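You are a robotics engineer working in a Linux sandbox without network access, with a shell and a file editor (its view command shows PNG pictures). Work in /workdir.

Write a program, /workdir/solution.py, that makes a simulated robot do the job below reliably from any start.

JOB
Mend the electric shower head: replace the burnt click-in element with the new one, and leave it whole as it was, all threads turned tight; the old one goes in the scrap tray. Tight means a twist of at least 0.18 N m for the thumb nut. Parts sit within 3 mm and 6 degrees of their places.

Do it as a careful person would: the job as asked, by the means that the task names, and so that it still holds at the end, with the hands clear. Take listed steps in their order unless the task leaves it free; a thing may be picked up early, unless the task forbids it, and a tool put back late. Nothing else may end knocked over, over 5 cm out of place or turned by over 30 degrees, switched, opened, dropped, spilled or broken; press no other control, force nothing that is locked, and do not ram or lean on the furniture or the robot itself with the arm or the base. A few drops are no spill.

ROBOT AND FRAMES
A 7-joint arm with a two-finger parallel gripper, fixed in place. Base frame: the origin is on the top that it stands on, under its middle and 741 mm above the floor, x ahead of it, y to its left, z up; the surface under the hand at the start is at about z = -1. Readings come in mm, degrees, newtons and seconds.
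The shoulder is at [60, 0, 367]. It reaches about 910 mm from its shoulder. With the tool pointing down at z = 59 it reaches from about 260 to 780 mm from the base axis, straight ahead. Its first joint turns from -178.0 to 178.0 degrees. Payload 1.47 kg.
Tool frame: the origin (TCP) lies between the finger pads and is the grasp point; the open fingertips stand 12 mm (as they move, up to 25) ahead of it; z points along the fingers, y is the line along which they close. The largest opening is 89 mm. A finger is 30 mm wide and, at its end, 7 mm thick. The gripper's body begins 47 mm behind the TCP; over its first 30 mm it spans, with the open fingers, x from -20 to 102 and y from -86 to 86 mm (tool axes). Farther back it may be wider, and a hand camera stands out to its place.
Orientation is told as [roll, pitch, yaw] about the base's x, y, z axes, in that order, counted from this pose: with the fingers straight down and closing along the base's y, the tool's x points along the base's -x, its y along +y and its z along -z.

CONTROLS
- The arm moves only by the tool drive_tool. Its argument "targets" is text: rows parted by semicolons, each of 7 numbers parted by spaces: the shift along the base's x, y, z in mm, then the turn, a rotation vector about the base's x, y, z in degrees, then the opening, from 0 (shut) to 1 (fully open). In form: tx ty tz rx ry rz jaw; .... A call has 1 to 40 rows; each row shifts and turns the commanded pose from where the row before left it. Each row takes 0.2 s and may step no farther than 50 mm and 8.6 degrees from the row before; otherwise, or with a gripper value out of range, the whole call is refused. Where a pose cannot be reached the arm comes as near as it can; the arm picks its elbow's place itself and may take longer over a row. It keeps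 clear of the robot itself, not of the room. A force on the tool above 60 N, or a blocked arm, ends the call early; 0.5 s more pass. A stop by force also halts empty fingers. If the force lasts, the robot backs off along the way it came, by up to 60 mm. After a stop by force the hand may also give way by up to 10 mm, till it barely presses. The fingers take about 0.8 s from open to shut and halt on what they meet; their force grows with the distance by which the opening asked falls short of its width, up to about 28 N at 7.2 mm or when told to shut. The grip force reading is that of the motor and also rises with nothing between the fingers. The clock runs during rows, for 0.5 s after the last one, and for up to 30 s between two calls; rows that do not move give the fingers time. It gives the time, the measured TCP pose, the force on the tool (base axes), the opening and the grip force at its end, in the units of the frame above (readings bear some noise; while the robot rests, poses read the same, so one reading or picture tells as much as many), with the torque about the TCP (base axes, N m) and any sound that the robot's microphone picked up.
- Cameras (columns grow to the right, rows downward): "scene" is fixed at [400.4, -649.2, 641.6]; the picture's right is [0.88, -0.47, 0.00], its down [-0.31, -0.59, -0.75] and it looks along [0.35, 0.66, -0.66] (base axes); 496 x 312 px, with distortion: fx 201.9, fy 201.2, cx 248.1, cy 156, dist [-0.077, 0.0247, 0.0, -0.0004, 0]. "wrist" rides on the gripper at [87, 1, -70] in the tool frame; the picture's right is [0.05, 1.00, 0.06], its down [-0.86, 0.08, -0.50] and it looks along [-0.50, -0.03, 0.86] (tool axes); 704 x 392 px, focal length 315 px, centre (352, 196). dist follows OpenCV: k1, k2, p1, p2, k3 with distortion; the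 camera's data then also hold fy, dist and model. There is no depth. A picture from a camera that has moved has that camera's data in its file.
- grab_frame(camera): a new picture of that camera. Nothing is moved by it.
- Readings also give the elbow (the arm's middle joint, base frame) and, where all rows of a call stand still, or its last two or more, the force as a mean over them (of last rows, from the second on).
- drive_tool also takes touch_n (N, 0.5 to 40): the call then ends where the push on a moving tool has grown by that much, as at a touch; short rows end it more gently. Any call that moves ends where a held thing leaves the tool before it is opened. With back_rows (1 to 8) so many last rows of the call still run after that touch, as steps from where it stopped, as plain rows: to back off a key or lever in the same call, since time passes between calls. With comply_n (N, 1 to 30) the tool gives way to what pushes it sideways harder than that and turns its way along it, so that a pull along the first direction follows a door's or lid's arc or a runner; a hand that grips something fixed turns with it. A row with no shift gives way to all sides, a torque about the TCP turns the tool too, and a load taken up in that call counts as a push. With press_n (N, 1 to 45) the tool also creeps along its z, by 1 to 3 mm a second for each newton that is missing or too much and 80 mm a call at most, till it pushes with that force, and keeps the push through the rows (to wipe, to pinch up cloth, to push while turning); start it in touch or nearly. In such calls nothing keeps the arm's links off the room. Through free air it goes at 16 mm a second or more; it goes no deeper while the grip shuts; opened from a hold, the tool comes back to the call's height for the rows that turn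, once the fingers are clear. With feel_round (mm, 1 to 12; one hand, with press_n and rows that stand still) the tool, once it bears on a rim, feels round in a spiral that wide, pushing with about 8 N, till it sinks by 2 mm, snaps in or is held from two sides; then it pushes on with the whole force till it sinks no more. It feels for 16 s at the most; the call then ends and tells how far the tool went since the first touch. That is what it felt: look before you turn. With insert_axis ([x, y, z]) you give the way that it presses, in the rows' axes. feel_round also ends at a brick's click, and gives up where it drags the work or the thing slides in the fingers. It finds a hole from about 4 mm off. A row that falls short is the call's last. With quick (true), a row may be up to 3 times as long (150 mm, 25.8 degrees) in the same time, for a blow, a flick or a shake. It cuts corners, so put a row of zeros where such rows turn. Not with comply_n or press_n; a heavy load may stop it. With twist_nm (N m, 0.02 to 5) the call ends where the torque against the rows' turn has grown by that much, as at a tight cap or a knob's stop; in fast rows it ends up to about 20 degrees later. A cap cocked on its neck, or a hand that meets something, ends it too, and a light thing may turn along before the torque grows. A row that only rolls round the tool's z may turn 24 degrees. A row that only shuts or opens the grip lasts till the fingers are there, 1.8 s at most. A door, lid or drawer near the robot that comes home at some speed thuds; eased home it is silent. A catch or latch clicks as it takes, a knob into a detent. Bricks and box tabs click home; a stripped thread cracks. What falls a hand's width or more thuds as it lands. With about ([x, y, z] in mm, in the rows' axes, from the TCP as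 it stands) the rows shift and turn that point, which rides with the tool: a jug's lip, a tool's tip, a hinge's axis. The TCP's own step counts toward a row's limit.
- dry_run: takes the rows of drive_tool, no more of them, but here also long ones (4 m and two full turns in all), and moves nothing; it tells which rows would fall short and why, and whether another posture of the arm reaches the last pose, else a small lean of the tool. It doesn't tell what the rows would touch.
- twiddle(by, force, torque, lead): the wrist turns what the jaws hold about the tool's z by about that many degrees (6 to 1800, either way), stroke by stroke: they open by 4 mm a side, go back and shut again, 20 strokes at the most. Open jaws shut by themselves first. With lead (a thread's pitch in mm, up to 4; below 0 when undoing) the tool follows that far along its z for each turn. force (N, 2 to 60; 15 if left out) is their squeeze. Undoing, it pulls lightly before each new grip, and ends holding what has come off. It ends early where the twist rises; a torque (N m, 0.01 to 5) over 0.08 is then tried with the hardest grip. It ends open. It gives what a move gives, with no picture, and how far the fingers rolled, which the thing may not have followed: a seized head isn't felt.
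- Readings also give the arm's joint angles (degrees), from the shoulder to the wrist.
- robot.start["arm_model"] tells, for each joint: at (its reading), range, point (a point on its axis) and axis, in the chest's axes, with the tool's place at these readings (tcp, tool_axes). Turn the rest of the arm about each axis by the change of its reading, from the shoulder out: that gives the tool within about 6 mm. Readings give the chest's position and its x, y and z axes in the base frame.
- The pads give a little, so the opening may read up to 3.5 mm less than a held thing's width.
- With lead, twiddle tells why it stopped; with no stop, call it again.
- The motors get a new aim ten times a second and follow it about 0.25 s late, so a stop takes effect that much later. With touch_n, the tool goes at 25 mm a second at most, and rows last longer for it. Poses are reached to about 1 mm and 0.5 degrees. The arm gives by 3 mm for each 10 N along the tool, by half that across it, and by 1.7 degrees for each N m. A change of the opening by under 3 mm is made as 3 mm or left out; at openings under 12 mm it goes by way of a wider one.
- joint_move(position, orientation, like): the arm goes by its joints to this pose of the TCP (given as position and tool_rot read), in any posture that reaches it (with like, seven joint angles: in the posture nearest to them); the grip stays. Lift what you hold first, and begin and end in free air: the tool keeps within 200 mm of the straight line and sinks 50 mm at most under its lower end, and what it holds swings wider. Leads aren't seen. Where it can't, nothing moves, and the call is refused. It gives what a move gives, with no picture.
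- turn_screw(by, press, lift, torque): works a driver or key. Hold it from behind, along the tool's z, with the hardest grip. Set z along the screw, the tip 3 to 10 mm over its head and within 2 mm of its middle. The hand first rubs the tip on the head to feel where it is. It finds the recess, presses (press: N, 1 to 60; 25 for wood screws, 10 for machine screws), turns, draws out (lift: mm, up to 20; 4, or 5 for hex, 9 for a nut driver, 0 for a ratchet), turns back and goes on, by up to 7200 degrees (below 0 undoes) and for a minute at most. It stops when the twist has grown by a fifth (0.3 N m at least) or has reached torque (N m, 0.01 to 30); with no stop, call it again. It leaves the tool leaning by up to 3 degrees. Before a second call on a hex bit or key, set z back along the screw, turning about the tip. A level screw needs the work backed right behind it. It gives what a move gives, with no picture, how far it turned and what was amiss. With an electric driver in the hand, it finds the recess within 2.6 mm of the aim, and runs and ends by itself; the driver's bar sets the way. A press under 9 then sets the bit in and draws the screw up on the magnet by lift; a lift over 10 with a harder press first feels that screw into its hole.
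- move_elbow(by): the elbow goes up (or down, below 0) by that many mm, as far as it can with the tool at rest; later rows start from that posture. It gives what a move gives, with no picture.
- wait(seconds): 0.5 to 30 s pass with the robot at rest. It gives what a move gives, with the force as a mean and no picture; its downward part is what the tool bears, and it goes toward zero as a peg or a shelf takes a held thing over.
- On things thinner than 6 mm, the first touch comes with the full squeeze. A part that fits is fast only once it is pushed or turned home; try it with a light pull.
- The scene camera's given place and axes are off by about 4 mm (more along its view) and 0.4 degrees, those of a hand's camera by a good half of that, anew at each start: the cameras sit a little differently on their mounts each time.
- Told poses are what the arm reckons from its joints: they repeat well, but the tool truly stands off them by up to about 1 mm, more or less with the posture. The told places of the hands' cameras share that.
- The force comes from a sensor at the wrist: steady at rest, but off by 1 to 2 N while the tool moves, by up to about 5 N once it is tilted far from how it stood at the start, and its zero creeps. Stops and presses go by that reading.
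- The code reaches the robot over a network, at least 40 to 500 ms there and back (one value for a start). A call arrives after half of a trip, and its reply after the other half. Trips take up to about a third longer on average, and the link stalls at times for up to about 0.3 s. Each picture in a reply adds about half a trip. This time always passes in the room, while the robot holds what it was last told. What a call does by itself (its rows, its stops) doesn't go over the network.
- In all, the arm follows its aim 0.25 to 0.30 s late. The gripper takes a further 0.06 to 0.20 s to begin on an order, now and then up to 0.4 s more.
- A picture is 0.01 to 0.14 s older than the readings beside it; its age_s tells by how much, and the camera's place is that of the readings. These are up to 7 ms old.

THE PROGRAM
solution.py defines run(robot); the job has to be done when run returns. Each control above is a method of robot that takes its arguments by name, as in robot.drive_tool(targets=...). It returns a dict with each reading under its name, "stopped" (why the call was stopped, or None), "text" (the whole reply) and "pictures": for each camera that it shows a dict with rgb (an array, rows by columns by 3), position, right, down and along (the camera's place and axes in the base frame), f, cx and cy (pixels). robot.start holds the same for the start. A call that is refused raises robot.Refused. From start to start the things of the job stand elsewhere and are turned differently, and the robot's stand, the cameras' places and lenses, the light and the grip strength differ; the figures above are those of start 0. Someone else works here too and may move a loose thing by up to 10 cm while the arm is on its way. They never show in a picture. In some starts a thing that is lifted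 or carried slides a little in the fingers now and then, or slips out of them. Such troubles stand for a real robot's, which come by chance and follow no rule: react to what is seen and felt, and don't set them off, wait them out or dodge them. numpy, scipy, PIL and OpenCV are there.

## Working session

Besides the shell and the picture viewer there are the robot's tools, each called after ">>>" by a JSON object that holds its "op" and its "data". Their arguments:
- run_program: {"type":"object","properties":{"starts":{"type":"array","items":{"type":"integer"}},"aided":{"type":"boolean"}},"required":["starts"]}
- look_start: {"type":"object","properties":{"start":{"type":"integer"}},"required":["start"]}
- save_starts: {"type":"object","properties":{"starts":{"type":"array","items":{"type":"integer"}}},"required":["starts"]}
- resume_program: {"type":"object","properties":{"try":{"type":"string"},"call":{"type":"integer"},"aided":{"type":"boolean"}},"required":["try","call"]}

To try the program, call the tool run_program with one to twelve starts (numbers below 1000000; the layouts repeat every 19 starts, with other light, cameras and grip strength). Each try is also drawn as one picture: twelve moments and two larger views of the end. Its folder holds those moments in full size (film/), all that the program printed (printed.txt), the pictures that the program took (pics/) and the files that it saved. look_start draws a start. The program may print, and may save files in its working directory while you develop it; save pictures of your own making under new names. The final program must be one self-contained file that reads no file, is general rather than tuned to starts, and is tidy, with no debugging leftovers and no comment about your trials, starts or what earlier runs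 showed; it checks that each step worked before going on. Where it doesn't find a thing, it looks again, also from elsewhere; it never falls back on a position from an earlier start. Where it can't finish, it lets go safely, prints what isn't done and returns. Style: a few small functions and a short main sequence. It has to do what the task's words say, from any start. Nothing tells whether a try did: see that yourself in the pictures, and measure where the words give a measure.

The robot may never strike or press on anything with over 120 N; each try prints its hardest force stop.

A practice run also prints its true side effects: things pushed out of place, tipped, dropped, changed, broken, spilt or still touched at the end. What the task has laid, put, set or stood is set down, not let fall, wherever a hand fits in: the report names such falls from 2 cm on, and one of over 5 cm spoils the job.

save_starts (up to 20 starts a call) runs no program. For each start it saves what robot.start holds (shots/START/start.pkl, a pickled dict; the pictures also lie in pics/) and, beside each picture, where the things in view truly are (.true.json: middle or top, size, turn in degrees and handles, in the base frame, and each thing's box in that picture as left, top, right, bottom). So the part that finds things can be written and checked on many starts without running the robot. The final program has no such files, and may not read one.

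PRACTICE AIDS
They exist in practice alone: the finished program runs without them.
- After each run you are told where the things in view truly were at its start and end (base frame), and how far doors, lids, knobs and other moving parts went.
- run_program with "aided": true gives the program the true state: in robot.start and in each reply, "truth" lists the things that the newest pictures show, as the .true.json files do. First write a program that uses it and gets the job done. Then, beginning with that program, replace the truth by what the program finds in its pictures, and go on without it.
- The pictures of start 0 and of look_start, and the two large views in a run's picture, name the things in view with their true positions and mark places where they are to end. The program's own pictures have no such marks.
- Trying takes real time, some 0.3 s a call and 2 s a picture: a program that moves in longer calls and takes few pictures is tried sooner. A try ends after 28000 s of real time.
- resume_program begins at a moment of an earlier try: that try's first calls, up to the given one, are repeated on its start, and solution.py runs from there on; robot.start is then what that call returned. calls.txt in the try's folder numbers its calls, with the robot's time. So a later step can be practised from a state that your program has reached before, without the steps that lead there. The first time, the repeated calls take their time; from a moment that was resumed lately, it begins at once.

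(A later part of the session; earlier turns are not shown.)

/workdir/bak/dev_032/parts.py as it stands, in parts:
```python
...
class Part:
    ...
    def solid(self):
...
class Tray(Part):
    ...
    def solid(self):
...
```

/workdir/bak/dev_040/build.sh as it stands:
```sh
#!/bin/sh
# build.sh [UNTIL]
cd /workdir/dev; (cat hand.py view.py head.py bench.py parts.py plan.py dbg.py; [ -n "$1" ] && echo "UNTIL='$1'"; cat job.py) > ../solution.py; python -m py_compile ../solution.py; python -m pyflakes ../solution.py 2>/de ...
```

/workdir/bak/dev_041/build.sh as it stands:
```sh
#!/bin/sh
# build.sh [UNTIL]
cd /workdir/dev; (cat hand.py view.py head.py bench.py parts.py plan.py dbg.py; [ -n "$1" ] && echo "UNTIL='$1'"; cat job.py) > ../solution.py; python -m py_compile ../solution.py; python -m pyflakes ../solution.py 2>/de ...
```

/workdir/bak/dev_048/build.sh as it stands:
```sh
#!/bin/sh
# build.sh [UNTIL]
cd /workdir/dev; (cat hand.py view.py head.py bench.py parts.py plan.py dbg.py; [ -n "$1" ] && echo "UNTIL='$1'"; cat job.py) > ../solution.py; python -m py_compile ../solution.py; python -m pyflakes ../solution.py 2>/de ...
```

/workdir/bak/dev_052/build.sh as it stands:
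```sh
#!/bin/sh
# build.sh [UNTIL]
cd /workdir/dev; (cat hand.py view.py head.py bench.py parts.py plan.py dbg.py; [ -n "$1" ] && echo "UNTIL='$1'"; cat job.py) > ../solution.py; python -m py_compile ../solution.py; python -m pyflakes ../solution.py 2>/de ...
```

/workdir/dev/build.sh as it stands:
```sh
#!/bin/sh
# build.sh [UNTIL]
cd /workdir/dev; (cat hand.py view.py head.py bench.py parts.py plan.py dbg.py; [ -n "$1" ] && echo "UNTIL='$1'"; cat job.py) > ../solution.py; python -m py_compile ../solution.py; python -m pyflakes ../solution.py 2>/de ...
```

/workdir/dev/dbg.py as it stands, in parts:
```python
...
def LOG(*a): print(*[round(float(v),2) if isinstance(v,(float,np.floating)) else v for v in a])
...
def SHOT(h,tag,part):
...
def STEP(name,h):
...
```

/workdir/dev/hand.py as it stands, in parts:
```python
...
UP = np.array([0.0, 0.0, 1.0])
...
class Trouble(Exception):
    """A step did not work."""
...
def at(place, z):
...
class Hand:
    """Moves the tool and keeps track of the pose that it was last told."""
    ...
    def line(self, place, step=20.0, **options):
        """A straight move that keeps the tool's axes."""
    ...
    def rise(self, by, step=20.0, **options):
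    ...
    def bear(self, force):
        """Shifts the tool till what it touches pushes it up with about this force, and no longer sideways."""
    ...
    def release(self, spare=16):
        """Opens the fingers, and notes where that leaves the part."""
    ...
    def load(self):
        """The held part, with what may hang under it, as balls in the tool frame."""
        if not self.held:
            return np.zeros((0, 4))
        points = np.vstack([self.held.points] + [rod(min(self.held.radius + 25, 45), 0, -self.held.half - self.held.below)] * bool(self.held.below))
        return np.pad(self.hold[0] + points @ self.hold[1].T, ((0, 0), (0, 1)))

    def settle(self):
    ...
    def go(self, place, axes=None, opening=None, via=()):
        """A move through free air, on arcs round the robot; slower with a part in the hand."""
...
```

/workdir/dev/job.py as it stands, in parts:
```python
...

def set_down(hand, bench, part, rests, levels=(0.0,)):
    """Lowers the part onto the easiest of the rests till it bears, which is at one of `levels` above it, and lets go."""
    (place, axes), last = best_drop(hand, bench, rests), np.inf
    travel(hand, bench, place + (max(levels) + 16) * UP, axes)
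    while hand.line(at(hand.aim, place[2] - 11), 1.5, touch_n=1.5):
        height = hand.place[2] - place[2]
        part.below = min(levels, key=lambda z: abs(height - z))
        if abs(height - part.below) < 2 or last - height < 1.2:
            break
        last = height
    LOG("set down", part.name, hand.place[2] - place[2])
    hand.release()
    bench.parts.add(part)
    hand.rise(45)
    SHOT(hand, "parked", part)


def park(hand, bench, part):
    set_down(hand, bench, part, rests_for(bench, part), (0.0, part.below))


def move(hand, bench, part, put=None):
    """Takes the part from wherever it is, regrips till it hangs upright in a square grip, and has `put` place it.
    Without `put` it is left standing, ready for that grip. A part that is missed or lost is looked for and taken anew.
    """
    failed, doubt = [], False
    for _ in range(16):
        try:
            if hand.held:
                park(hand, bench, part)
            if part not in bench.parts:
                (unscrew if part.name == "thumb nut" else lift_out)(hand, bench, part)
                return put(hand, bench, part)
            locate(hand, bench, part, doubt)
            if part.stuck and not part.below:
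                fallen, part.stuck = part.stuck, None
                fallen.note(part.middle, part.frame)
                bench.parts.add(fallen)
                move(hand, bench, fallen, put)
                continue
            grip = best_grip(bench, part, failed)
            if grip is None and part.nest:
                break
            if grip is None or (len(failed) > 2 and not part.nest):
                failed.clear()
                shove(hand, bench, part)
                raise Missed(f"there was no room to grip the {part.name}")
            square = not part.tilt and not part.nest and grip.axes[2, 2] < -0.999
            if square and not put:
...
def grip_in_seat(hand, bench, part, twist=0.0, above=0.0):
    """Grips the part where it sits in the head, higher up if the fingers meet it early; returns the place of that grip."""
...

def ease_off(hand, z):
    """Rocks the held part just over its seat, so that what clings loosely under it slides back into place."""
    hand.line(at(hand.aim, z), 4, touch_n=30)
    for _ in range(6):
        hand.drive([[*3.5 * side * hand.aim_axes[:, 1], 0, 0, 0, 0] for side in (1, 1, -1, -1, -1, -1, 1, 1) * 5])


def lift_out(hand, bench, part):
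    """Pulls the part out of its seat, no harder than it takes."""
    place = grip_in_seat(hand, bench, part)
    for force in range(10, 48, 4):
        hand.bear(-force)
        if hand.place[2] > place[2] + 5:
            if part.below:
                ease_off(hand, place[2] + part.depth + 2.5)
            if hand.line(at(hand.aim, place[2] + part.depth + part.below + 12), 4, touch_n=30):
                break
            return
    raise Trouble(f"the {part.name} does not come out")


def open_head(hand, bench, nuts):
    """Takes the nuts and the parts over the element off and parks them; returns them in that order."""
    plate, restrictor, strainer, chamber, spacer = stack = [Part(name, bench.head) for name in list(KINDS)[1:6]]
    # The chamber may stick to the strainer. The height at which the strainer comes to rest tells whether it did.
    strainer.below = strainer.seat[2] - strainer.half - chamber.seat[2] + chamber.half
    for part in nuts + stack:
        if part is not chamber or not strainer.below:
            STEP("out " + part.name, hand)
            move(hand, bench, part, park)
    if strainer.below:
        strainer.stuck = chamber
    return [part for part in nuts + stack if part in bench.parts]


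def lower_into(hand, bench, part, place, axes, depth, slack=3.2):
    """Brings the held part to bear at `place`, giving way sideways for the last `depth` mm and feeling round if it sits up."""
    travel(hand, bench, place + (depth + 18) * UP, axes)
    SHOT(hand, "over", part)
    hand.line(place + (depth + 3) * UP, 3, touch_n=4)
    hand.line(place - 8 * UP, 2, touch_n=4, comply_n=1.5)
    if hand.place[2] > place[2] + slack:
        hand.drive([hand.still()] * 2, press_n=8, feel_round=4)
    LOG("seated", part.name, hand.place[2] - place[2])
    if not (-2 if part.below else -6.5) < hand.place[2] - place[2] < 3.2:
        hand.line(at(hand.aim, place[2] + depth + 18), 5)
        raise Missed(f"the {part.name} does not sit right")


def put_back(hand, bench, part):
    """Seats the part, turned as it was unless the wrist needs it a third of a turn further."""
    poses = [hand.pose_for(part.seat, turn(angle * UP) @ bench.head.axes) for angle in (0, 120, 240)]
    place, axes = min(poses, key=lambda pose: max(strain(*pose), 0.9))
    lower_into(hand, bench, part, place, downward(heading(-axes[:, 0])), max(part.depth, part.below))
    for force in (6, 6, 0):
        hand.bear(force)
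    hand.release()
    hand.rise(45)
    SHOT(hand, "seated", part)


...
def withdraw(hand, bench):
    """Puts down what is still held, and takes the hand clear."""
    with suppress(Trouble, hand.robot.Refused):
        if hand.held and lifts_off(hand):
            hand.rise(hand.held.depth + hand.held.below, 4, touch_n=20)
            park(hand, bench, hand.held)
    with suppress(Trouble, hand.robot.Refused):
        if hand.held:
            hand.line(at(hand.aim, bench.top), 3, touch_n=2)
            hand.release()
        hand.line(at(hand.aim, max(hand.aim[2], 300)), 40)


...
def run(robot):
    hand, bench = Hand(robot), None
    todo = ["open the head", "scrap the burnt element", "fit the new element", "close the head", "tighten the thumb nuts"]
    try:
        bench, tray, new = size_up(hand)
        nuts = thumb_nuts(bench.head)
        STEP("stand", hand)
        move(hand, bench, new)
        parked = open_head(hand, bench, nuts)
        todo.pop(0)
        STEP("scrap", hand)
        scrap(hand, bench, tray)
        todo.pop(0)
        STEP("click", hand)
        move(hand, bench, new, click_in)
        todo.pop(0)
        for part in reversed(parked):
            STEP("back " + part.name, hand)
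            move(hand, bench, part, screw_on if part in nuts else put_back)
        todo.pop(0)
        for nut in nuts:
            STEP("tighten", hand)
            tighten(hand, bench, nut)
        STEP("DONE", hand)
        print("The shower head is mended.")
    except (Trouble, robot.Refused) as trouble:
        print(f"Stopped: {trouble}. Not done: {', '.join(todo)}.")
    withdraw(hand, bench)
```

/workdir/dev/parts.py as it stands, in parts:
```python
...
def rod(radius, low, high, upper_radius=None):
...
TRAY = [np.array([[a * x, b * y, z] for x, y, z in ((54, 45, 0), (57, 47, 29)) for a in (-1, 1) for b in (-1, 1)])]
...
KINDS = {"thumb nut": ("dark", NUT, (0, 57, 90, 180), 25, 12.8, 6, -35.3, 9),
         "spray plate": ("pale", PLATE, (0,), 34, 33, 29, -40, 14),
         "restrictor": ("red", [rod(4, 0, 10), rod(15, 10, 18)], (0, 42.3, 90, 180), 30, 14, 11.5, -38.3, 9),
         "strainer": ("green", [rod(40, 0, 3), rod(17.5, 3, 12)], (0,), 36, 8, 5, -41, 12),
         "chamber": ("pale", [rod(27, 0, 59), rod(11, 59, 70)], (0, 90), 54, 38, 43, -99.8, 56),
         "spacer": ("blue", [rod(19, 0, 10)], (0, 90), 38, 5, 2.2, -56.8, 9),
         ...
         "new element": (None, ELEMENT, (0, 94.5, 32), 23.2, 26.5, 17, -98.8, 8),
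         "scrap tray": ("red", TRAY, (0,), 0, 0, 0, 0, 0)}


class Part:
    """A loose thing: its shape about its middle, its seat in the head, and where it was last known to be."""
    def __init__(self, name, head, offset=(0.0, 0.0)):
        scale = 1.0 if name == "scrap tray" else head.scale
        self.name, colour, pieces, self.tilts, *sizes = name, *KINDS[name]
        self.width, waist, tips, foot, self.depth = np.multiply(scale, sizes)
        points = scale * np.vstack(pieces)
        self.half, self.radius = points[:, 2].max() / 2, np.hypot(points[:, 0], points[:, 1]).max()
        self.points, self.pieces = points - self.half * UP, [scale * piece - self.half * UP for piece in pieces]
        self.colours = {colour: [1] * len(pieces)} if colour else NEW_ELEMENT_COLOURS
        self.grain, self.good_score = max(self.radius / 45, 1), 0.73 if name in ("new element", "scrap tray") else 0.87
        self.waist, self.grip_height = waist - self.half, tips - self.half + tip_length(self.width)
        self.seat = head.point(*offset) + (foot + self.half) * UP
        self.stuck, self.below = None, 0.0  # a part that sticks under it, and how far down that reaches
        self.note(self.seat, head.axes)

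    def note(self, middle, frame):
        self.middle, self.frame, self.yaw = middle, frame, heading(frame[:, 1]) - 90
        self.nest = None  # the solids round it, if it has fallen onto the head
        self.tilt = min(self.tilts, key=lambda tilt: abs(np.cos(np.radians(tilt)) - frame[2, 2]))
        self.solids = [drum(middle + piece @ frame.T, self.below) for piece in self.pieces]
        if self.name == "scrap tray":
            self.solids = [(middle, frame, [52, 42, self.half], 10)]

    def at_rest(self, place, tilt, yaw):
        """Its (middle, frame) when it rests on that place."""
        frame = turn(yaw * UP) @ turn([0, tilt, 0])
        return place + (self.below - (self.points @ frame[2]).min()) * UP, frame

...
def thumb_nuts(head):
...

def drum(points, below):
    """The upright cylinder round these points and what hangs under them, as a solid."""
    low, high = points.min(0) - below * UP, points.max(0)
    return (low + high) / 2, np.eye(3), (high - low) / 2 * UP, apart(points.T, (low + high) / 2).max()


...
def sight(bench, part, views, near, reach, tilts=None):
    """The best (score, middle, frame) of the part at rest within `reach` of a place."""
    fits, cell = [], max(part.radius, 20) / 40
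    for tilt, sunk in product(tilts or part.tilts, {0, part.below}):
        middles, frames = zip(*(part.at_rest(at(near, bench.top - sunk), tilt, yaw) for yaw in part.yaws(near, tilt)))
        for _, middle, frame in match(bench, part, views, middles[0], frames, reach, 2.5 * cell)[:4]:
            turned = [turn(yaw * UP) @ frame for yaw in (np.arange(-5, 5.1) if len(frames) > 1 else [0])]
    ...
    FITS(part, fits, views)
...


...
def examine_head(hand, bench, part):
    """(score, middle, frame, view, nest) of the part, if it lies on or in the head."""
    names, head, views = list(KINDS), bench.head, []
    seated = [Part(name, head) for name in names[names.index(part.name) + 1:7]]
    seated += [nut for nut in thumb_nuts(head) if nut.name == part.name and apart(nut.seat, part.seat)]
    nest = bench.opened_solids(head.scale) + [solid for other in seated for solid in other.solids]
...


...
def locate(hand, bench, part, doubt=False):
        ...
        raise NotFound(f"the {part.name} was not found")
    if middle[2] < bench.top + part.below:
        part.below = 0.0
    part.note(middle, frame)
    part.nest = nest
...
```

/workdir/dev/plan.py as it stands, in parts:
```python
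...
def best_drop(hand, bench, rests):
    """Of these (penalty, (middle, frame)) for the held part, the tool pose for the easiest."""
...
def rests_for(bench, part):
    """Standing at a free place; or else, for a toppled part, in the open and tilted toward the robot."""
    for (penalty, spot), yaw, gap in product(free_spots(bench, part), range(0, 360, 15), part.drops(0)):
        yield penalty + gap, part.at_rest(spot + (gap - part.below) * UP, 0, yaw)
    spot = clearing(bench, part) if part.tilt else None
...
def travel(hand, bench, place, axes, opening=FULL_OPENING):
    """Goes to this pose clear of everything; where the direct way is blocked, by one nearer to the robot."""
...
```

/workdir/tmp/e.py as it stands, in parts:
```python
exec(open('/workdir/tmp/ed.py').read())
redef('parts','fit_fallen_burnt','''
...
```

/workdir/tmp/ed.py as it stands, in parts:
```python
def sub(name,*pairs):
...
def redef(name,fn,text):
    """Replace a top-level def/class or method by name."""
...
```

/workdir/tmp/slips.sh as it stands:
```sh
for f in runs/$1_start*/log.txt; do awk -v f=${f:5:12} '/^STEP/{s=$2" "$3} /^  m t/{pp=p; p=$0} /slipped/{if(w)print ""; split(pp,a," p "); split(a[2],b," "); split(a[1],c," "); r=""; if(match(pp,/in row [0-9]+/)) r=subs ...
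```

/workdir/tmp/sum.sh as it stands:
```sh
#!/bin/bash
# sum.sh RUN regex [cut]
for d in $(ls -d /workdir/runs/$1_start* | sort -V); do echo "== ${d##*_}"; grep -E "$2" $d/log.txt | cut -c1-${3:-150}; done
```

>>> {"op": "resume_program", "data": {"try": "054_start155", "call": 243, "aided": true}}

```text
start 155: the program ran to its end; ended at 769 s after 91 calls; force stops 0; side effects: sh strainer is still touched; picture: runs/055_start155/film.png
truly, at the start (base frame, mm): spray plate middle [199.0, -395.0, 111.0], turned -87.0 degrees; new element middle [181.0, -527.0, 5.0], turned 147.0 degrees; thumb nut middle [124.0, -399.0, 105.0], turned -87.0 degrees; thumb nut middle [272.0, -473.0, 105.0], turned -87.0 degrees; thumb nut middle [262.0, -308.0, 107.0], turned -65.0 degrees; scrap tray top [206.0, -120.0, -5.0], turned -79.0 degrees; scrap tray middle [206.0, -120.0, 5.0], turned -79.0 degrees; leaflet middle [493.0, -436.0, 131.0], turned -99.0 degrees
truly, at the end (base frame, mm): heating chamber middle [220.0, -395.0, 63.0], turned -85.0 degrees; strainer disc middle [219.0, -394.0, 110.0], turned -88.0 degrees; flow restrictor middle [75.0, -493.0, 1.0], turned -90.0 degrees; spray plate middle [83.0, -606.0, 13.0], turned -105.0 degrees; new element middle [13.0, -457.0, 18.0], turned -105.0 degrees; thumb nut middle [7.0, -356.0, 2.0], turned -118.0 degrees; thumb nut middle [53.0, -295.0, 2.0], turned -133.0 degrees; thumb nut middle [339.0, -206.0, 2.0], turned 157.0 degrees; scrap tray top [206.0, -120.0, -5.0], turned -79.0 degrees; leaflet middle [493.0, -436.0, 131.0], turned -99.0 degrees; scrap tray middle [206.0, -120.0, 5.0], turned -79.0 degrees
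```

>>> {"op": "resume_program", "data": {"try": "053_start138", "call": 223, "aided": true}}

```text
start 138: the program ran to its end; ended at 619 s after 91 calls; force stops 0; side effects: sh strainer is still touched; picture: runs/056_start138/film.png
truly, at the start (base frame, mm): spray plate middle [518.0, -40.0, 104.0], turned -11.0 degrees; new element middle [657.0, -59.0, 4.0], turned 66.0 degrees; thumb nut middle [504.0, -109.0, 100.0], turned -17.0 degrees; thumb nut middle [606.0, 8.0, 99.0], turned -11.0 degrees; thumb nut middle [454.0, 37.0, 100.0], turned -127.0 degrees; scrap tray top [308.0, 33.0, -5.0], turned 27.0 degrees; scrap tray middle [308.0, 33.0, 6.0], turned 27.0 degrees; leaflet middle [531.0, 269.0, 115.0], turned -7.0 degrees
truly, at the end (base frame, mm): heating chamber middle [522.0, -20.0, 60.0], turned -18.0 degrees; strainer disc middle [525.0, -21.0, 103.0], turned -11.0 degrees; flow restrictor middle [551.0, -343.0, 0.0], turned -60.0 degrees; spray plate middle [436.0, -269.0, 11.0], turned -30.0 degrees; new element middle [615.0, -222.0, 16.0], turned 55.0 degrees; thumb nut middle [353.0, -101.0, 2.0], turned -50.0 degrees; thumb nut middle [642.0, -136.0, 2.0], turned -153.0 degrees; thumb nut middle [284.0, -200.0, 2.0], turned -175.0 degrees; scrap tray top [308.0, 33.0, -5.0], turned 27.0 degrees; scrap tray middle [308.0, 33.0, 6.0], turned 27.0 degrees; leaflet middle [531.0, 269.0, 115.0], turned -7.0 degrees
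```

```bash
cd /workdir && grep PROBE runs/055_start155/log.txt runs/056_start138/log.txt -h
```

```text
PROBE 0 -0.67 [0.2, -2.4, -5.4, 0.1, 2.6, 4.2]
PROBE 1 -0.63 [-0.1, -2.4, -4.9, 0.0, 2.6, 4.6]
PROBE 2 -0.83 [-0.3, -2.1, -4.6, 1.8, 3.4, 0.2]
PROBE 3 -0.31 [0.2, 0.1, 0.2, 0.0, 0.0, 0.3]
PROBE 4 -0.23 [0.1, -0.2, 0.3, 0.3, 0.3, 0.1]
PROBE 5 -0.42 [0.1, -0.1, -0.1, 0.0, 0.1, 0.1]
PROBE 6 -0.3 [0.2, -0.1, 0.1, 0.1, -0.1, 0.1]
PROBE 7 -0.26 [-0.0, 0.0, 0.1, -0.0, -0.0, 0.0]
PROBE 8 -0.19 [0.1, 0.2, 0.2, 0.1, 0.2, -0.1]
PROBE 9 -0.06 [0.1, 0.2, 0.0, -0.1, 0.1, 0.2]
PROBE 0 -0.92 [0.1, -2.2, -3.7, 0.2, 2.6, 5.2]
PROBE 1 -0.8 [-0.3, -1.7, -4.2, 0.4, 2.6, 4.1]
PROBE 2 -0.7 [-0.0, -1.9, -4.2, 0.6, 2.6, 3.9]
PROBE 3 -0.7 [0.1, -1.7, -4.5, 0.2, 3.1, 4.2]
PROBE 4 -0.78 [0.2, -2.2, -4.0, 0.5, 2.8, 4.1]
PROBE 5 -0.68 [-0.2, -2.4, -4.2, 1.8, 1.2, 1.8]
PROBE 6 -0.51 [-0.1, 0.0, 0.2, -0.1, 0.1, 0.1]
PROBE 7 -0.64 [0.1, 0.3, 0.1, 0.2, 0.2, 0.3]
PROBE 8 -0.53 [0.0, 0.0, 0.1, 0.1, -0.2, -0.1]
PROBE 9 -0.58 [-0.1, -0.1, 0.2, 0.2, 0.2, 0.1]
```

```bash
cd /workdir && grep -A10 "STEP out strainer" runs/053_start139/log.txt | cut -c1-60 | tail -3; cat > dev/e10.py <<'E'

@safely
def run(robot):
    hand=Hand(robot); hand.opening=0
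    y=hand.aim_axes[:,1]; c=hand.aim.copy(); P=[]
    for sense in (1,-1)*150:
        hand.line(c+9.5*sense*y,5); P.append(round(float(hand.force@y),1))
        if len(P)>=10 and np.ptp(P[-10:])<1.2: break
    print('PROBE',len(P),P,hand.now['time']-robot.start['time'])
E
cd dev; cat hand.py view.py dbg.py e10.py > ../solution.py; cd ..; t=$(grep -A10 "STEP out strainer" runs/053_start139/log.txt | grep touch=30 | awk '{print $3}'); grep " $t s" runs/053_start139/calls.txt
```

```text
  m t 497.7 n 1  p 479.9 -87.8 129.4 d 0.3 0.5 -0.3 tw 0 ln 
  m t 498.9 n 2 touch=30 p 479.8 -87.6 137.3 d 0.2 0.7 0.1 t
  m t 507.8 n 40  p 480.0 -88.3 136.8 d 0.4 -0.0 -0.4 tw 0 l
220 498.9 s drive_tool
```

>>> {"op": "resume_program", "data": {"try": "053_start138", "call": 223, "aided": true}}

```text
start 138: the program ran to its end; ended at 549 s after 71 calls; force stops 0; side effects: sh strainer is still touched; picture: runs/057_start138/film.png
truly, at the start (base frame, mm): spray plate middle [518.0, -40.0, 104.0], turned -11.0 degrees; new element middle [657.0, -59.0, 4.0], turned 66.0 degrees; thumb nut middle [504.0, -109.0, 100.0], turned -17.0 degrees; thumb nut middle [606.0, 8.0, 99.0], turned -11.0 degrees; thumb nut middle [454.0, 37.0, 100.0], turned -127.0 degrees; scrap tray top [308.0, 33.0, -5.0], turned 27.0 degrees; scrap tray middle [308.0, 33.0, 6.0], turned 27.0 degrees; leaflet middle [531.0, 269.0, 115.0], turned -7.0 degrees
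truly, at the end (base frame, mm): heating chamber middle [522.0, -20.0, 60.0], turned -14.0 degrees; strainer disc middle [522.0, -11.0, 103.0], turned -11.0 degrees; flow restrictor middle [551.0, -343.0, 0.0], turned -60.0 degrees; spray plate middle [436.0, -269.0, 11.0], turned -30.0 degrees; new element middle [615.0, -222.0, 16.0], turned 55.0 degrees; thumb nut middle [353.0, -101.0, 2.0], turned -50.0 degrees; thumb nut middle [642.0, -136.0, 2.0], turned -153.0 degrees; thumb nut middle [284.0, -200.0, 2.0], turned -175.0 degrees; scrap tray top [308.0, 33.0, -5.0], turned 27.0 degrees; scrap tray middle [308.0, 33.0, 6.0], turned 27.0 degrees; leaflet middle [531.0, 269.0, 115.0], turned -7.0 degrees
```

>>> {"op": "resume_program", "data": {"try": "053_start139", "call": 220, "aided": true}}

```text
start 139: the program ran to its end; ended at 577 s after 47 calls; force stops 0; side effects: sh strainer is still touched; picture: runs/058_start139/film.png
truly, at the start (base frame, mm): spray plate middle [469.0, -106.0, 114.0], turned -30.0 degrees; new element middle [622.0, -231.0, 10.0], turned -15.0 degrees; thumb nut middle [432.0, -170.0, 110.0], turned 30.0 degrees; thumb nut middle [574.0, -88.0, 110.0], turned -48.0 degrees; thumb nut middle [432.0, -7.0, 109.0], turned -30.0 degrees; scrap tray top [352.0, 72.0, 0.0], turned -130.0 degrees; leaflet middle [631.0, 134.0, 133.0], turned -31.0 degrees; scrap tray middle [352.0, 72.0, 11.0], turned -130.0 degrees
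truly, at the end (base frame, mm): heating chamber middle [479.0, -89.0, 68.0], turned -29.0 degrees; strainer disc middle [482.0, -79.0, 113.0], turned -33.0 degrees; flow restrictor middle [449.0, -279.0, 6.0], turned -60.0 degrees; spray plate middle [285.0, -257.0, 18.0], turned -75.0 degrees; new element middle [520.0, -319.0, 23.0], turned 165.0 degrees; thumb nut middle [601.0, -217.0, 7.0], turned 41.0 degrees; thumb nut middle [287.0, 197.0, 7.0], turned 19.0 degrees; scrap tray top [352.0, 72.0, 0.0], turned -130.0 degrees; scrap tray middle [352.0, 72.0, 11.0], turned -130.0 degrees; leaflet middle [631.0, 134.0, 133.0], turned -31.0 degrees
```

```bash
cd /workdir && grep PROBE runs/057_start138/log.txt runs/058_start139/log.txt -h | tr -d ,
```

```text
PROBE 70 [-4.1 4.2 -3.7 3.8 -4.0 4.1 -4.2 4.0 -3.9 4.0 -4.1 4.3 -4.1 4.1 -4.2 3.8 -3.8 4.3 -3.7 4.3 -4.0 4.3 -4.2 4.6 -4.1 3.6 -3.9 4.0 -3.9 4.2 -4.1 3.7 -3.9 3.7 -4.1 3.6 -4.0 4.2 -4.1 3.4 -4.1 4.0 -4.4 3.8 -4.2 4.0 -3.6 3.9 -4.1 3.6 -4.1 3.6 -4.0 4.2 -3.9 3.6 -4.1 3.4 -3.9 3.6 -0.1 -0.3 -0.5 -0.2 -0.2 -0.3 -0.3 -0.4 -0.3 -0.4] 97.70000000000005
PROBE 46 [-4.5 4.9 -5.4 4.8 -5.2 4.5 -5.0 5.4 -6.1 5.2 -5.2 4.9 -4.9 4.9 -5.5 5.6 -5.9 5.4 -5.5 5.4 -5.2 5.4 -6.1 5.5 -5.5 5.1 -5.4 5.8 -5.5 5.7 -5.3 5.9 -5.7 5.4 -5.8 5.2 -0.5 -0.3 -0.5 -0.3 -0.4 -0.3 -0.6 -0.5 -0.5 -0.4] 77.80000000000007
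```

```bash
cd /workdir && cp -r dev bak/dev_058 && python - <<'E'
exec(open('/workdir/tmp/ed.py').read())
sub('hand','''        """The held part, with what may hang under it, as balls in the tool frame."""
        if not self.held:
            return np.zeros((0, 4))
        points = np.vstack([self.held.points] + [rod(min(self.held.radius + 25, 45), 0, -self.held.half - self.held.below)] * bool(self.held.below))
        return np.pad(self.hold[0] + points @ self.hold[1].T, ((0, 0), (0, 1)))
''','''        """The held part as balls in the tool frame."""
        if not self.held:
            return np.zeros((0, 4))
        return np.pad(self.hold[0] + self.held.points @ self.hold[1].T, ((0, 0), (0, 1)))
''')
sub('parts','''        self.stuck, self.below = None, 0.0  # a part that sticks under it, and how far down that reaches
''','',
'drum(middle + piece @ frame.T, self.below)','drum(middle + piece @ frame.T)',
'return place + (self.below - (self.points @ frame[2]).min()) * UP, frame','return place - (self.points @ frame[2]).min() * UP, frame',
'''def drum(points, below):
    """The upright cylinder round these points and what hangs under them, as a solid."""
    low, high = points.min(0) - below * UP, points.max(0)''','''def drum(points):
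    """The upright cylinder round these points, as a solid."""
    low, high = points.min(0), points.max(0)''',
'for tilt, sunk in product(tilts or part.tilts, {0, part.below}):','for tilt in tilts or part.tilts:',
'at(near, bench.top - sunk)','at(near, bench.top)',
'''    if middle[2] < bench.top + part.below:
        part.below = 0.0
''','')
sub('plan','part.at_rest(spot + (gap - part.below) * UP, 0, yaw)','part.at_rest(spot + gap * UP, 0, yaw)')
redef('job','set_down','''def set_down(hand, bench, part, rests):
    """Lowers the part onto the easiest of the rests till it bears, and lets go. An early touch has to be felt twice."""
    (place, axes), last = best_drop(hand, bench, rests), np.inf
    travel(hand, bench, place + 16 * UP, axes)
    while hand.line(at(hand.aim, place[2] - 11), 1.5, touch_n=1.5) and place[2] + 2 < hand.place[2] < last - 1.2:
        last = hand.place[2]
    LOG("set down", part.name, hand.place[2] - place[2])
    hand.release()
    bench.parts.add(part)
    hand.rise(45)
    SHOT(hand, "parked", part)
''')
redef('job','ease_off','''def ease_off(hand, z):
    """The chamber may cling under the strainer: rocks that just over its seat till the chamber no longer knocks."""
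    centre, side, knocks = at(hand.aim, z), hand.aim_axes[:, 1], []
    hand.line(centre, 4, touch_n=30)
    for sense in (1, -1) * 250:
        hand.line(centre + 9.5 * sense * side, 5)
        knocks.append(hand.force @ side)
        if len(knocks) >= 4 and np.ptp(knocks[-4:]) < 1.5:
            LOG("knocks", len(knocks), np.ptp(knocks))
            return hand.line(centre, 5)
    raise Trouble("the chamber does not come off the strainer")
''')
redef('job','open_head','')
sub('job','set_down(hand, bench, part, rests_for(bench, part), (0.0, part.below))','set_down(hand, bench, part, rests_for(bench, part))',
'''            if part.stuck and not part.below:
                fallen, part.stuck = part.stuck, None
                fallen.note(part.middle, part.frame)
                bench.parts.add(fallen)
                move(hand, bench, fallen, put)
                continue
''','',
'            if part.below:\n','            if part.name == "strainer":\n',
'part.depth + part.below + 12','part.depth + 12',
'(-2 if part.below else -6.5)','-6.5',
'max(part.depth, part.below)','part.depth',
'hand.held.depth + hand.held.below','hand.held.depth',
'''        parked = open_head(hand, bench, nuts)
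''','''        for part in covers:
            STEP("out " + part.name, hand)
            move(hand, bench, part, park)
''','''        nuts = thumb_nuts(bench.head)
''','''        nuts = thumb_nuts(bench.head)
        covers = nuts + [Part(name, bench.head) for name in STACK[1:-1]]
''','reversed(parked)','reversed(covers)')
sub('parts','''         "scrap tray": ("red", TRAY, (0,), 0, 0, 0, 0, 0)}
''','''         "scrap tray": ("red", TRAY, (0,), 0, 0, 0, 0, 0)}
STACK = ("thumb nut", "spray plate", "restrictor", "strainer", "chamber", "spacer", "burnt element")  # from the top down
''','''    names, head, views = list(KINDS), bench.head, []
    seated = [Part(name, head) for name in names[names.index(part.name) + 1:7]]
''','''    head, views = bench.head, []
    seated = [Part(name, head) for name in STACK[list(KINDS).index(part.name) + 1:]]
''')
E
grep -n "below\|stuck" dev/{hand,view,head,bench,parts,plan,job}.py; grep -n -B4 -A3 "^def lower_into" dev/job.py; sh dev/build.sh
```

```text
208-            return
209-    raise Trouble(f"the {part.name} does not come out")
210-
211-
212:def lower_into(hand, bench, part, place, axes, depth, slack=3.2):
213-    """Brings the held part to bear at `place`, giving way sideways for the last `depth` mm and feeling round if it sits up."""
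214-    travel(hand, bench, place + (depth + 18) * UP, axes)
215-    SHOT(hand, "over", part)
1573 ../solution.py
```

```bash
cd /workdir && python - <<'E'
exec(open('/workdir/tmp/ed.py').read())
redef('job','lift_out','''def draw_out(hand, part, z):
    """Lifts the held part clear of its seat, where the hand was at height z."""
    if part.name == "strainer":
        ease_off(hand, z + part.depth + 2.5)
    if hand.line(at(hand.aim, z + part.depth + 12), 4, touch_n=30):
        raise Trouble(f"the {part.name} is caught")


def lift_out(hand, bench, part):
    """Pulls the part out of its seat, no harder than it takes."""
    place = grip_in_seat(hand, bench, part)
    for force in range(10, 48, 4):
        hand.bear(-force)
        if hand.place[2] > place[2] + 5:
            return draw_out(hand, part, place[2])
    raise Trouble(f"the {part.name} does not come out")
''')
sub('job','''        hand.line(at(hand.aim, place[2] + depth + 18), 5)
        raise Missed''','''        draw_out(hand, part, hand.place[2])
        raise Missed''')
E
sh dev/build.sh
```

```text
1577 ../solution.py
```

>>> {"op": "run_program", "data": {"starts": [157,158,159,160,161,162,163,164,165,166,167,168], "aided": true}}

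```text
start 157: the program ran to its end; ended at 1312 s after 715 calls; force stops 0; side effects: none; picture: runs/059_start157/film.png
truly, at the start (base frame, mm): spray plate middle [518.0, -40.0, 104.0], turned -11.0 degrees; new element middle [662.0, -47.0, 4.0], turned 66.0 degrees; thumb nut middle [504.0, -109.0, 100.0], turned -17.0 degrees; thumb nut middle [606.0, 8.0, 99.0], turned -11.0 degrees; thumb nut middle [454.0, 37.0, 100.0], turned -127.0 degrees; scrap tray top [308.0, 33.0, -5.0], turned 27.0 degrees; leaflet middle [531.0, 269.0, 115.0], turned -7.0 degrees; scrap tray middle [308.0, 33.0, 6.0], turned 27.0 degrees
truly, at the end (base frame, mm): spray plate middle [517.0, -40.0, 104.0], turned -11.0 degrees; thumb nut middle [504.0, -109.0, 99.0], turned 156.0 degrees; thumb nut middle [606.0, 8.0, 99.0], turned 35.0 degrees; thumb nut middle [454.0, 37.0, 99.0], turned 40.0 degrees; burnt click-in element middle [310.0, 34.0, 20.0], turned -6.0 degrees; scrap tray top [308.0, 33.0, -5.0], turned 27.0 degrees; leaflet middle [531.0, 269.0, 115.0], turned -7.0 degrees; scrap tray middle [308.0, 33.0, 6.0], turned 27.0 degrees

start 158: the program ran to its end; ended at 617 s after 312 calls; force stops 0; side effects: none; picture: runs/059_start158/film.png
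truly, at the start (base frame, mm): spray plate middle [469.0, -106.0, 114.0], turned -30.0 degrees; new element middle [621.0, -231.0, 10.0], turned -15.0 degrees; thumb nut middle [432.0, -170.0, 110.0], turned 30.0 degrees; thumb nut middle [574.0, -88.0, 110.0], turned -48.0 degrees; thumb nut middle [432.0, -7.0, 109.0], turned -30.0 degrees; scrap tray top [352.0, 72.0, 0.0], turned -130.0 degrees
truly, at the end (base frame, mm): coil spacer middle [443.0, -450.0, 2.0], turned -76.0 degrees; heating chamber middle [331.0, -384.0, 33.0], turned -57.0 degrees; strainer disc middle [529.0, -383.0, 3.0], turned -60.0 degrees; flow restrictor middle [416.0, -376.0, 6.0], turned -60.0 degrees; spray plate middle [286.0, -262.0, 18.0], turned -60.0 degrees; new element middle [475.0, -294.0, 23.0], turned 180.0 degrees; thumb nut middle [567.0, -255.0, 7.0], turned 166.0 degrees; thumb nut middle [612.0, -200.0, 7.0], turned 39.0 degrees; thumb nut middle [288.0, 198.0, 7.0], turned 25.0 degrees; burnt click-in element middle [613.0, -316.0, 23.0], turned -57.0 degrees; scrap tray top [352.0, 72.0, 0.0], turned -130.0 degrees

start 159: the program ran to its end; ended at 1189 s after 586 calls; force stops 0; side effects: none; picture: runs/059_start159/film.png
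truly, at the start (base frame, mm): spray plate middle [594.0, 172.0, 118.0], turned 0.0 degrees; new element middle [811.0, 333.0, 11.0], turned -37.0 degrees; thumb nut middle [593.0, 96.0, 114.0], turned -120.0 degrees; thumb nut middle [678.0, 241.0, 113.0], turned -132.0 degrees; thumb nut middle [510.0, 242.0, 114.0], turned -15.0 degrees; scrap tray top [369.0, 166.0, 1.0], turned -158.0 degrees; leaflet middle [504.0, 488.0, 140.0], turned -2.0 degrees; scrap tray middle [369.0, 166.0, 11.0], turned -158.0 degrees
truly, at the end (base frame, mm): spray plate middle [594.0, 172.0, 118.0], turned -1.0 degrees; thumb nut middle [593.0, 96.0, 113.0], turned -128.0 degrees; thumb nut middle [678.0, 241.0, 113.0], turned 85.0 degrees; thumb nut middle [510.0, 242.0, 113.0], turned -151.0 degrees; burnt click-in element middle [370.0, 168.0, 28.0], turned 15.0 degrees; scrap tray top [369.0, 166.0, 1.0], turned -158.0 degrees; leaflet middle [504.0, 488.0, 140.0], turned -2.0 degrees; scrap tray middle [369.0, 166.0, 11.0], turned -158.0 degrees

start 160: the program ran to its end; ended at 1418 s after 622 calls; force stops 0; side effects: none; picture: runs/059_start160/film.png
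truly, at the start (base frame, mm): spray plate middle [432.0, -79.0, 116.0], turned -35.0 degrees; new element middle [490.0, -163.0, 7.0], turned 35.0 degrees; thumb nut middle [388.0, -144.0, 112.0], turned 14.0 degrees; thumb nut middle [544.0, -70.0, 112.0], turned 7.0 degrees; thumb nut middle [402.0, 28.0, 112.0], turned -162.0 degrees; scrap tray top [245.0, 37.0, -3.0], turned 151.0 degrees
truly, at the end (base frame, mm): spray plate middle [433.0, -80.0, 116.0], turned -35.0 degrees; thumb nut middle [388.0, -144.0, 111.0], turned 13.0 degrees; thumb nut middle [544.0, -70.0, 111.0], turned -6.0 degrees; thumb nut middle [402.0, 28.0, 111.0], turned 55.0 degrees; burnt click-in element middle [267.0, 24.0, 25.0], turned 15.0 degrees; scrap tray top [245.0, 37.0, -3.0], turned 151.0 degrees; leaflet middle [596.0, 175.0, 130.0], turned -47.0 degrees; scrap tray middle [245.0, 37.0, 8.0], turned 151.0 degrees

start 161: the program ran to its end; ended at 1965 s after 1142 calls; force stops 0; side effects: none; picture: runs/059_start161/film.png
truly, at the start (base frame, mm): spray plate middle [523.0, 69.0, 110.0], turned -12.0 degrees; new element middle [710.0, 181.0, 11.0], turned 53.0 degrees; thumb nut middle [509.0, 1.0, 106.0], turned 26.0 degrees; thumb nut middle [610.0, 116.0, 106.0], turned -63.0 degrees; thumb nut middle [460.0, 146.0, 105.0], turned -12.0 degrees; scrap tray top [345.0, 117.0, 2.0], turned -2.0 degrees
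truly, at the end (base frame, mm): spray plate middle [523.0, 69.0, 110.0], turned -11.0 degrees; thumb nut middle [509.0, 1.0, 105.0], turned 88.0 degrees; thumb nut middle [610.0, 116.0, 105.0], turned -3.0 degrees; thumb nut middle [460.0, 146.0, 105.0], turned 170.0 degrees; burnt click-in element middle [346.0, 117.0, 27.0], turned 30.0 degrees; scrap tray top [345.0, 117.0, 2.0], turned -2.0 degrees; scrap tray middle [345.0, 117.0, 13.0], turned -2.0 degrees; leaflet middle [570.0, 385.0, 139.0], turned -9.0 degrees

start 162: the program ran to its end; ended at 1638 s after 763 calls; force stops 0; side effects: none; picture: runs/059_start162/film.png
truly, at the start (base frame, mm): spray plate middle [575.0, 106.0, 119.0], turned -5.0 degrees; new element middle [861.0, 128.0, 14.0], turned -135.0 degrees; thumb nut middle [569.0, 31.0, 114.0], turned -5.0 degrees; thumb nut middle [663.0, 168.0, 114.0], turned -5.0 degrees; thumb nut middle [498.0, 181.0, 116.0], turned -93.0 degrees; scrap tray top [385.0, 214.0, 4.0], turned 51.0 degrees; scrap tray middle [385.0, 214.0, 15.0], turned 51.0 degrees; leaflet middle [701.0, 419.0, 123.0], turned 0.0 degrees
truly, at the end (base frame, mm): spray plate middle [575.0, 106.0, 119.0], turned -5.0 degrees; thumb nut middle [569.0, 31.0, 114.0], turned 156.0 degrees; thumb nut middle [663.0, 168.0, 114.0], turned 160.0 degrees; thumb nut middle [498.0, 181.0, 114.0], turned 74.0 degrees; burnt click-in element middle [386.0, 216.0, 31.0], turned 15.0 degrees; scrap tray top [386.0, 215.0, 4.0], turned 51.0 degrees; scrap tray middle [386.0, 215.0, 15.0], turned 51.0 degrees; leaflet middle [701.0, 419.0, 123.0], turned 0.0 degrees

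start 163: the program ran to its end; ended at 1232 s after 627 calls; force stops 0; side effects: none; picture: runs/059_start163/film.png
truly, at the start (base frame, mm): spray plate middle [433.0, 69.0, 111.0], turned -15.0 degrees; new element middle [468.0, -40.0, 11.0], turned 148.0 degrees; thumb nut middle [415.0, 1.0, 106.0], turned -15.0 degrees; thumb nut middle [523.0, 111.0, 106.0], turned -15.0 degrees; thumb nut middle [374.0, 150.0, 107.0], turned -153.0 degrees; scrap tray top [202.0, 208.0, 2.0], turned -1.0 degrees; leaflet middle [436.0, 424.0, 140.0], turned -18.0 degrees; scrap tray middle [202.0, 208.0, 13.0], turned -1.0 degrees
truly, at the end (base frame, mm): spray plate middle [432.0, 69.0, 111.0], turned -15.0 degrees; thumb nut middle [415.0, 1.0, 106.0], turned 75.0 degrees; thumb nut middle [523.0, 111.0, 106.0], turned 69.0 degrees; thumb nut middle [374.0, 150.0, 106.0], turned 170.0 degrees; burnt click-in element middle [204.0, 212.0, 27.0], turned -15.0 degrees; scrap tray top [202.0, 208.0, 2.0], turned -1.0 degrees; scrap tray middle [202.0, 208.0, 13.0], turned -1.0 degrees; leaflet middle [436.0, 424.0, 140.0], turned -18.0 degrees

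start 164: the program ran to its end; ended at 1230 s after 658 calls; force stops 0; side effects: none; picture: runs/059_start164/film.png
truly, at the start (base frame, mm): spray plate middle [402.0, 224.0, 104.0], turned 5.0 degrees; new element middle [363.0, 96.0, 4.0], turned -169.0 degrees; thumb nut middle [408.0, 153.0, 100.0], turned -168.0 degrees; thumb nut middle [474.0, 294.0, 99.0], turned 5.0 degrees; thumb nut middle [319.0, 280.0, 100.0], turned 131.0 degrees; scrap tray top [199.0, 218.0, -5.0], turned -176.0 degrees; leaflet middle [370.0, 584.0, 122.0], turned 4.0 degrees; scrap tray middle [199.0, 218.0, 5.0], turned -176.0 degrees
truly, at the end (base frame, mm): spray plate middle [402.0, 224.0, 104.0], turned 6.0 degrees; thumb nut middle [408.0, 153.0, 99.0], turned 30.0 degrees; thumb nut middle [474.0, 294.0, 99.0], turned 176.0 degrees; thumb nut middle [319.0, 280.0, 99.0], turned -161.0 degrees; burnt click-in element middle [200.0, 220.0, 20.0], turned -15.0 degrees; scrap tray top [199.0, 218.0, -5.0], turned -176.0 degrees; scrap tray middle [199.0, 218.0, 5.0], turned -176.0 degrees; leaflet middle [370.0, 584.0, 122.0], turned 4.0 degrees

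start 165: the program ran to its end; ended at 1402 s after 727 calls; force stops 0; side effects: none; picture: runs/059_start165/film.png
truly, at the start (base frame, mm): spray plate middle [515.0, 354.0, 113.0], turned 13.0 degrees; new element middle [764.0, 407.0, 10.0], turned 57.0 degrees; thumb nut middle [532.0, 284.0, 108.0], turned 129.0 degrees; thumb nut middle [577.0, 437.0, 109.0], turned 127.0 degrees; thumb nut middle [421.0, 400.0, 108.0], turned 13.0 degrees; scrap tray top [321.0, 287.0, 1.0], turned 111.0 degrees; scrap tray middle [321.0, 287.0, 11.0], turned 111.0 degrees; leaflet middle [338.0, 622.0, 133.0], turned 10.0 degrees
truly, at the end (base frame, mm): heating chamber middle [494.0, 376.0, 90.0], turned 37.0 degrees; strainer disc middle [197.0, 392.0, 3.0], turned 19.0 degrees; flow restrictor middle [384.0, 86.0, 6.0], turned -46.0 degrees; spray plate middle [505.0, 116.0, 17.0], turned 0.0 degrees; new element middle [648.0, 231.0, 23.0], turned -135.0 degrees; thumb nut middle [654.0, 69.0, 7.0], turned -138.0 degrees; thumb nut middle [287.0, 430.0, 7.0], turned 7.0 degrees; thumb nut middle [339.0, 148.0, 7.0], turned -13.0 degrees; scrap tray top [321.0, 287.0, 1.0], turned 111.0 degrees; scrap tray middle [321.0, 287.0, 11.0], turned 111.0 degrees; leaflet middle [338.0, 622.0, 133.0], turned 10.0 degrees

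start 166: the program ran to its end; ended at 1292 s after 597 calls; force stops 0; side effects: none; picture: runs/059_start166/film.png
truly, at the start (base frame, mm): spray plate middle [458.0, 122.0, 120.0], turned -4.0 degrees; new element middle [413.0, 49.0, 13.0], turned 133.0 degrees; thumb nut middle [453.0, 46.0, 117.0], turned -112.0 degrees; thumb nut middle [546.0, 186.0, 116.0], turned 105.0 degrees; thumb nut middle [378.0, 197.0, 115.0], turned -4.0 degrees; scrap tray top [300.0, 189.0, 3.0], turned 104.0 degrees; leaflet middle [427.0, 413.0, 139.0], turned 2.0 degrees; scrap tray middle [300.0, 189.0, 14.0], turned 104.0 degrees
truly, at the end (base frame, mm): spray plate middle [458.0, 122.0, 120.0], turned -3.0 degrees; thumb nut middle [453.0, 46.0, 115.0], turned 150.0 degrees; thumb nut middle [546.0, 186.0, 115.0], turned 13.0 degrees; thumb nut middle [378.0, 197.0, 115.0], turned 33.0 degrees; burnt click-in element middle [302.0, 190.0, 30.0], turned 30.0 degrees; scrap tray top [300.0, 189.0, 3.0], turned 104.0 degrees; leaflet middle [427.0, 413.0, 139.0], turned 2.0 degrees; scrap tray middle [300.0, 189.0, 14.0], turned 104.0 degrees

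start 167: the program ran to its end; ended at 1340 s after 623 calls; force stops 0; side effects: none; picture: runs/059_start167/film.png
truly, at the start (base frame, mm): spray plate middle [507.0, 92.0, 112.0], turned 4.0 degrees; new element middle [697.0, 282.0, 6.0], turned 51.0 degrees; thumb nut middle [512.0, 16.0, 107.0], turned 4.0 degrees; thumb nut middle [585.0, 168.0, 107.0], turned 4.0 degrees; thumb nut middle [418.0, 155.0, 108.0], turned 79.0 degrees; scrap tray top [338.0, 56.0, -4.0], turned 160.0 degrees; leaflet middle [405.0, 414.0, 124.0], turned 6.0 degrees; scrap tray middle [338.0, 56.0, 6.0], turned 160.0 degrees
truly, at the end (base frame, mm): spray plate middle [506.0, 93.0, 112.0], turned 4.0 degrees; thumb nut middle [512.0, 16.0, 107.0], turned 80.0 degrees; thumb nut middle [585.0, 168.0, 107.0], turned 54.0 degrees; thumb nut middle [418.0, 155.0, 107.0], turned 44.0 degrees; burnt click-in element middle [340.0, 57.0, 23.0], turned -32.0 degrees; scrap tray top [338.0, 56.0, -4.0], turned 160.0 degrees; scrap tray middle [338.0, 56.0, 6.0], turned 160.0 degrees; leaflet middle [405.0, 414.0, 124.0], turned 6.0 degrees

start 168: the program ran to its end; ended at 1111 s after 386 calls; force stops 0; side effects: none; picture: runs/059_start168/film.png
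truly, at the start (base frame, mm): spray plate middle [537.0, -18.0, 119.0], turned -11.0 degrees; new element middle [689.0, 59.0, 11.0], turned -136.0 degrees; thumb nut middle [522.0, -94.0, 114.0], turned 165.0 degrees; thumb nut middle [633.0, 35.0, 113.0], turned -11.0 degrees; thumb nut middle [466.0, 66.0, 113.0], turned -11.0 degrees; scrap tray top [342.0, 86.0, 1.0], turned -93.0 degrees; scrap tray middle [342.0, 86.0, 11.0], turned -93.0 degrees; leaflet middle [644.0, 231.0, 126.0], turned -13.0 degrees
truly, at the end (base frame, mm): spray plate middle [537.0, -18.0, 119.0], turned -11.0 degrees; new element middle [417.0, -168.0, 24.0], turned -140.0 degrees; thumb nut middle [522.0, -94.0, 114.0], turned 165.0 degrees; thumb nut middle [633.0, 35.0, 113.0], turned -11.0 degrees; thumb nut middle [466.0, 66.0, 113.0], turned -11.0 degrees; scrap tray top [342.0, 86.0, 1.0], turned -93.0 degrees; leaflet middle [644.0, 231.0, 126.0], turned -13.0 degrees
```

```bash
cd /workdir; cat > tmp/s2.sh <<'E'
cd /workdir; tmp/sum.sh $1 "Trying|Stopped|Error|^knocks|REFUSED" 70 | sed 's/Trying again: the //; s/part slipped out of the fingers/SLIP/' | uniq -c | tr '\n' ';' | sed 's/  */ /g; s/1 ==/\n/g; s/; 1 /; /g'; echo; bash tmp/slips.sh $1
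E
sh tmp/s2.sh 059; tail -22 runs/059_start158/log.txt | cut -c1-200
```

```text
 
 start157; knocks 121 10.2; 
 start158; knocks 4 0.55; Stopped: there is no way to put the burnt element down. Not done: scra; 
 start159; knocks 4 0.16; 
 start160; knocks 4 0.82; 
 start161; knocks 470 11.37; SLIP; spray plate was not gripped; 
 start162; 2 REFUSED; knocks 4 0.1; 
 start163; knocks 4 0.19; 
 start164; SLIP; knocks 4 0.45; SLIP; spacer was not gripped; 
 start165; Stopped: the chamber does not come off the strainer. Not done: open th; 
 start166; Trying again: there was no room to grip the new element; knocks 4 0.31; strainer was not gripped; 
 start167; knocks 8 9.22; 
 start168; Stopped: the new element was not found. Not done: open the head, scrap;
059_start161 back spray t1502.6 row 6 n6 touch=4 at 527.5 87.4 167.1 -> SEEN 61 spray plate 1.00  tilt 0 way 0 from last 0.3 true 0
059_start164 stand 77.6 t106.2 row 11 n20  at 470.8 50.7 42.9 -> SEEN 21 new element 0.84  tilt 94 way -169 from last 45.9 true 95
059_start164 out chamber t575.1 row 12 n22  at 473.0 328.1 201.4 -> SEEN 43 chamber 0.64  tilt 25 way 86 from last 187.4 true 0
  m t 581.3 n 15  p 321.9 197.6 139.6 d -0.2 0.4 0.1 tw 79 ln 25 F -0.5 -0.3 -0.6 Tz 0.02 w 23.6 j 3 5 45 148 -39 45 -36  
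fits {0: 0.695}
SEEN 42 scrap tray 0.69 [352.69  73.6   11.52] tilt 0 way 0 from last 1.4 err [0.69 1.6  0.52] yaw -130.0 tilt 0
  m t 589.5 n 34  p 467.7 -84.6 203.8 d 0.3 -0.0 0.1 tw -110 ln 8 F -0.8 -0.3 -0.1 Tz 0.01 w 23.6 j -37 3 28 135 -12 46 122  
  m t 593.5 n 16  p 480.8 -99.7 204.1 d 0.3 0.6 0.4 tw 1 ln 8 F -0.7 0.0 -0.3 Tz 0.0 w 23.6 j -34 0 21 142 0 30 -2  
  m t 597.5 n 16  p 490.2 -82.2 204.2 d -0.6 0.4 0.5 tw 109 ln 8 F -0.6 -0.4 -0.1 Tz -0.02 w 23.6 j -32 7 19 131 7 46 -117  
SEEN 45 scrap tray 0.82 [354.99  46.85  45.15] tilt 27 way 147 from last 25.8 err [  2.99 -25.15  34.15] yaw -130.0 tilt 0
drop cost burnt element inf
Stopped: there is no way to put the burnt element down. Not done: scrap the burnt element, fit the new element, close the head, tighten the thumb nuts.
  m t 600.5 n 1  p 490.5 -82.5 206.2 d -0.2 0.0 -0.2 tw 109 ln 8 F -0.2 -0.4 -0.2 Tz -0.01 w 23.6 j -32 6 19 131 7 46 -117  
  m t 601.3 n 1  p 490.5 -82.2 209.2 d -0.2 0.3 0.1 tw 109 ln 8 F -0.4 -0.4 0.1 Tz -0.01 w 23.6 j -32 6 19 130 7 47 -117  
  m t 602.1 n 1  p 490.3 -82.2 212.1 d -0.5 0.3 0.3 tw 109 ln 8 F -0.3 -0.2 -0.4 Tz -0.02 w 23.6 j -32 6 19 130 7 47 -117  
  m t 603.3 n 3 touch=20 p 490.3 -82.1 220.2 d -0.5 0.4 0.0 tw 109 ln 8 F -0.3 0.0 -0.1 Tz -0.01 w 23.6 j -32 5 19 130 7 48 -117  
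drop cost burnt element 3.94
  m t 609.2 n 23  p 613.4 -315.6 69.2 d -0.4 0.2 -0.3 tw -12 ln 0 F -0.3 0.0 -0.2 Tz 0.0 w 23.6 j -23 53 -9 83 10 45 7  
  m t 611.9 n 18 touch=1.5 p 613.3 -315.3 56.7 d -0.4 0.4 0.0 tw -12 ln 0 F -0.2 0.1 0.4 Tz -0.01 w 23.6 j -23 54 -9 82 10 44 7 TOUCH 11 
  m t 613.0 n 10 touch=1.5 p 613.3 -315.3 56.7 d -0.4 0.4 0.0 tw -12 ln 0 F 0.0 -0.1 0.4 Tz -0.01 w 23.6 j -23 54 -9 82 10 44 7 TOUCH 3: 
set down burnt element 3.23
  m t 614.0 n 1  p 613.3 -315.2 56.6 d -0.4 0.5 -0.1 tw -12 ln 0 F -0.2 -0.1 0.0 Tz -0.01 w 39.5 j -23 54 -9 82 10 44 7  
  m t 615.2 n 3  p 613.5 -315.2 101.2 d -0.2 0.5 -0.5 tw -12 ln 0 F -0.4 -0.2 0.2 Tz -0.01 w 39.5 j -22 49 -10 84 10 48 7  
SHOT 46 parked burnt element true-thought [-0.09 -0.89 -3.6 ] yaw -57.0 tilt 0
  m t 616.8 n 5  p 613.0 -315.9 299.1 d -0.7 -0.2 -0.9 tw -12 ln 0 F -0.5 0.0 -0.5 Tz -0.01 w 39.5 j -22 36 -12 73 7 73 8  
```

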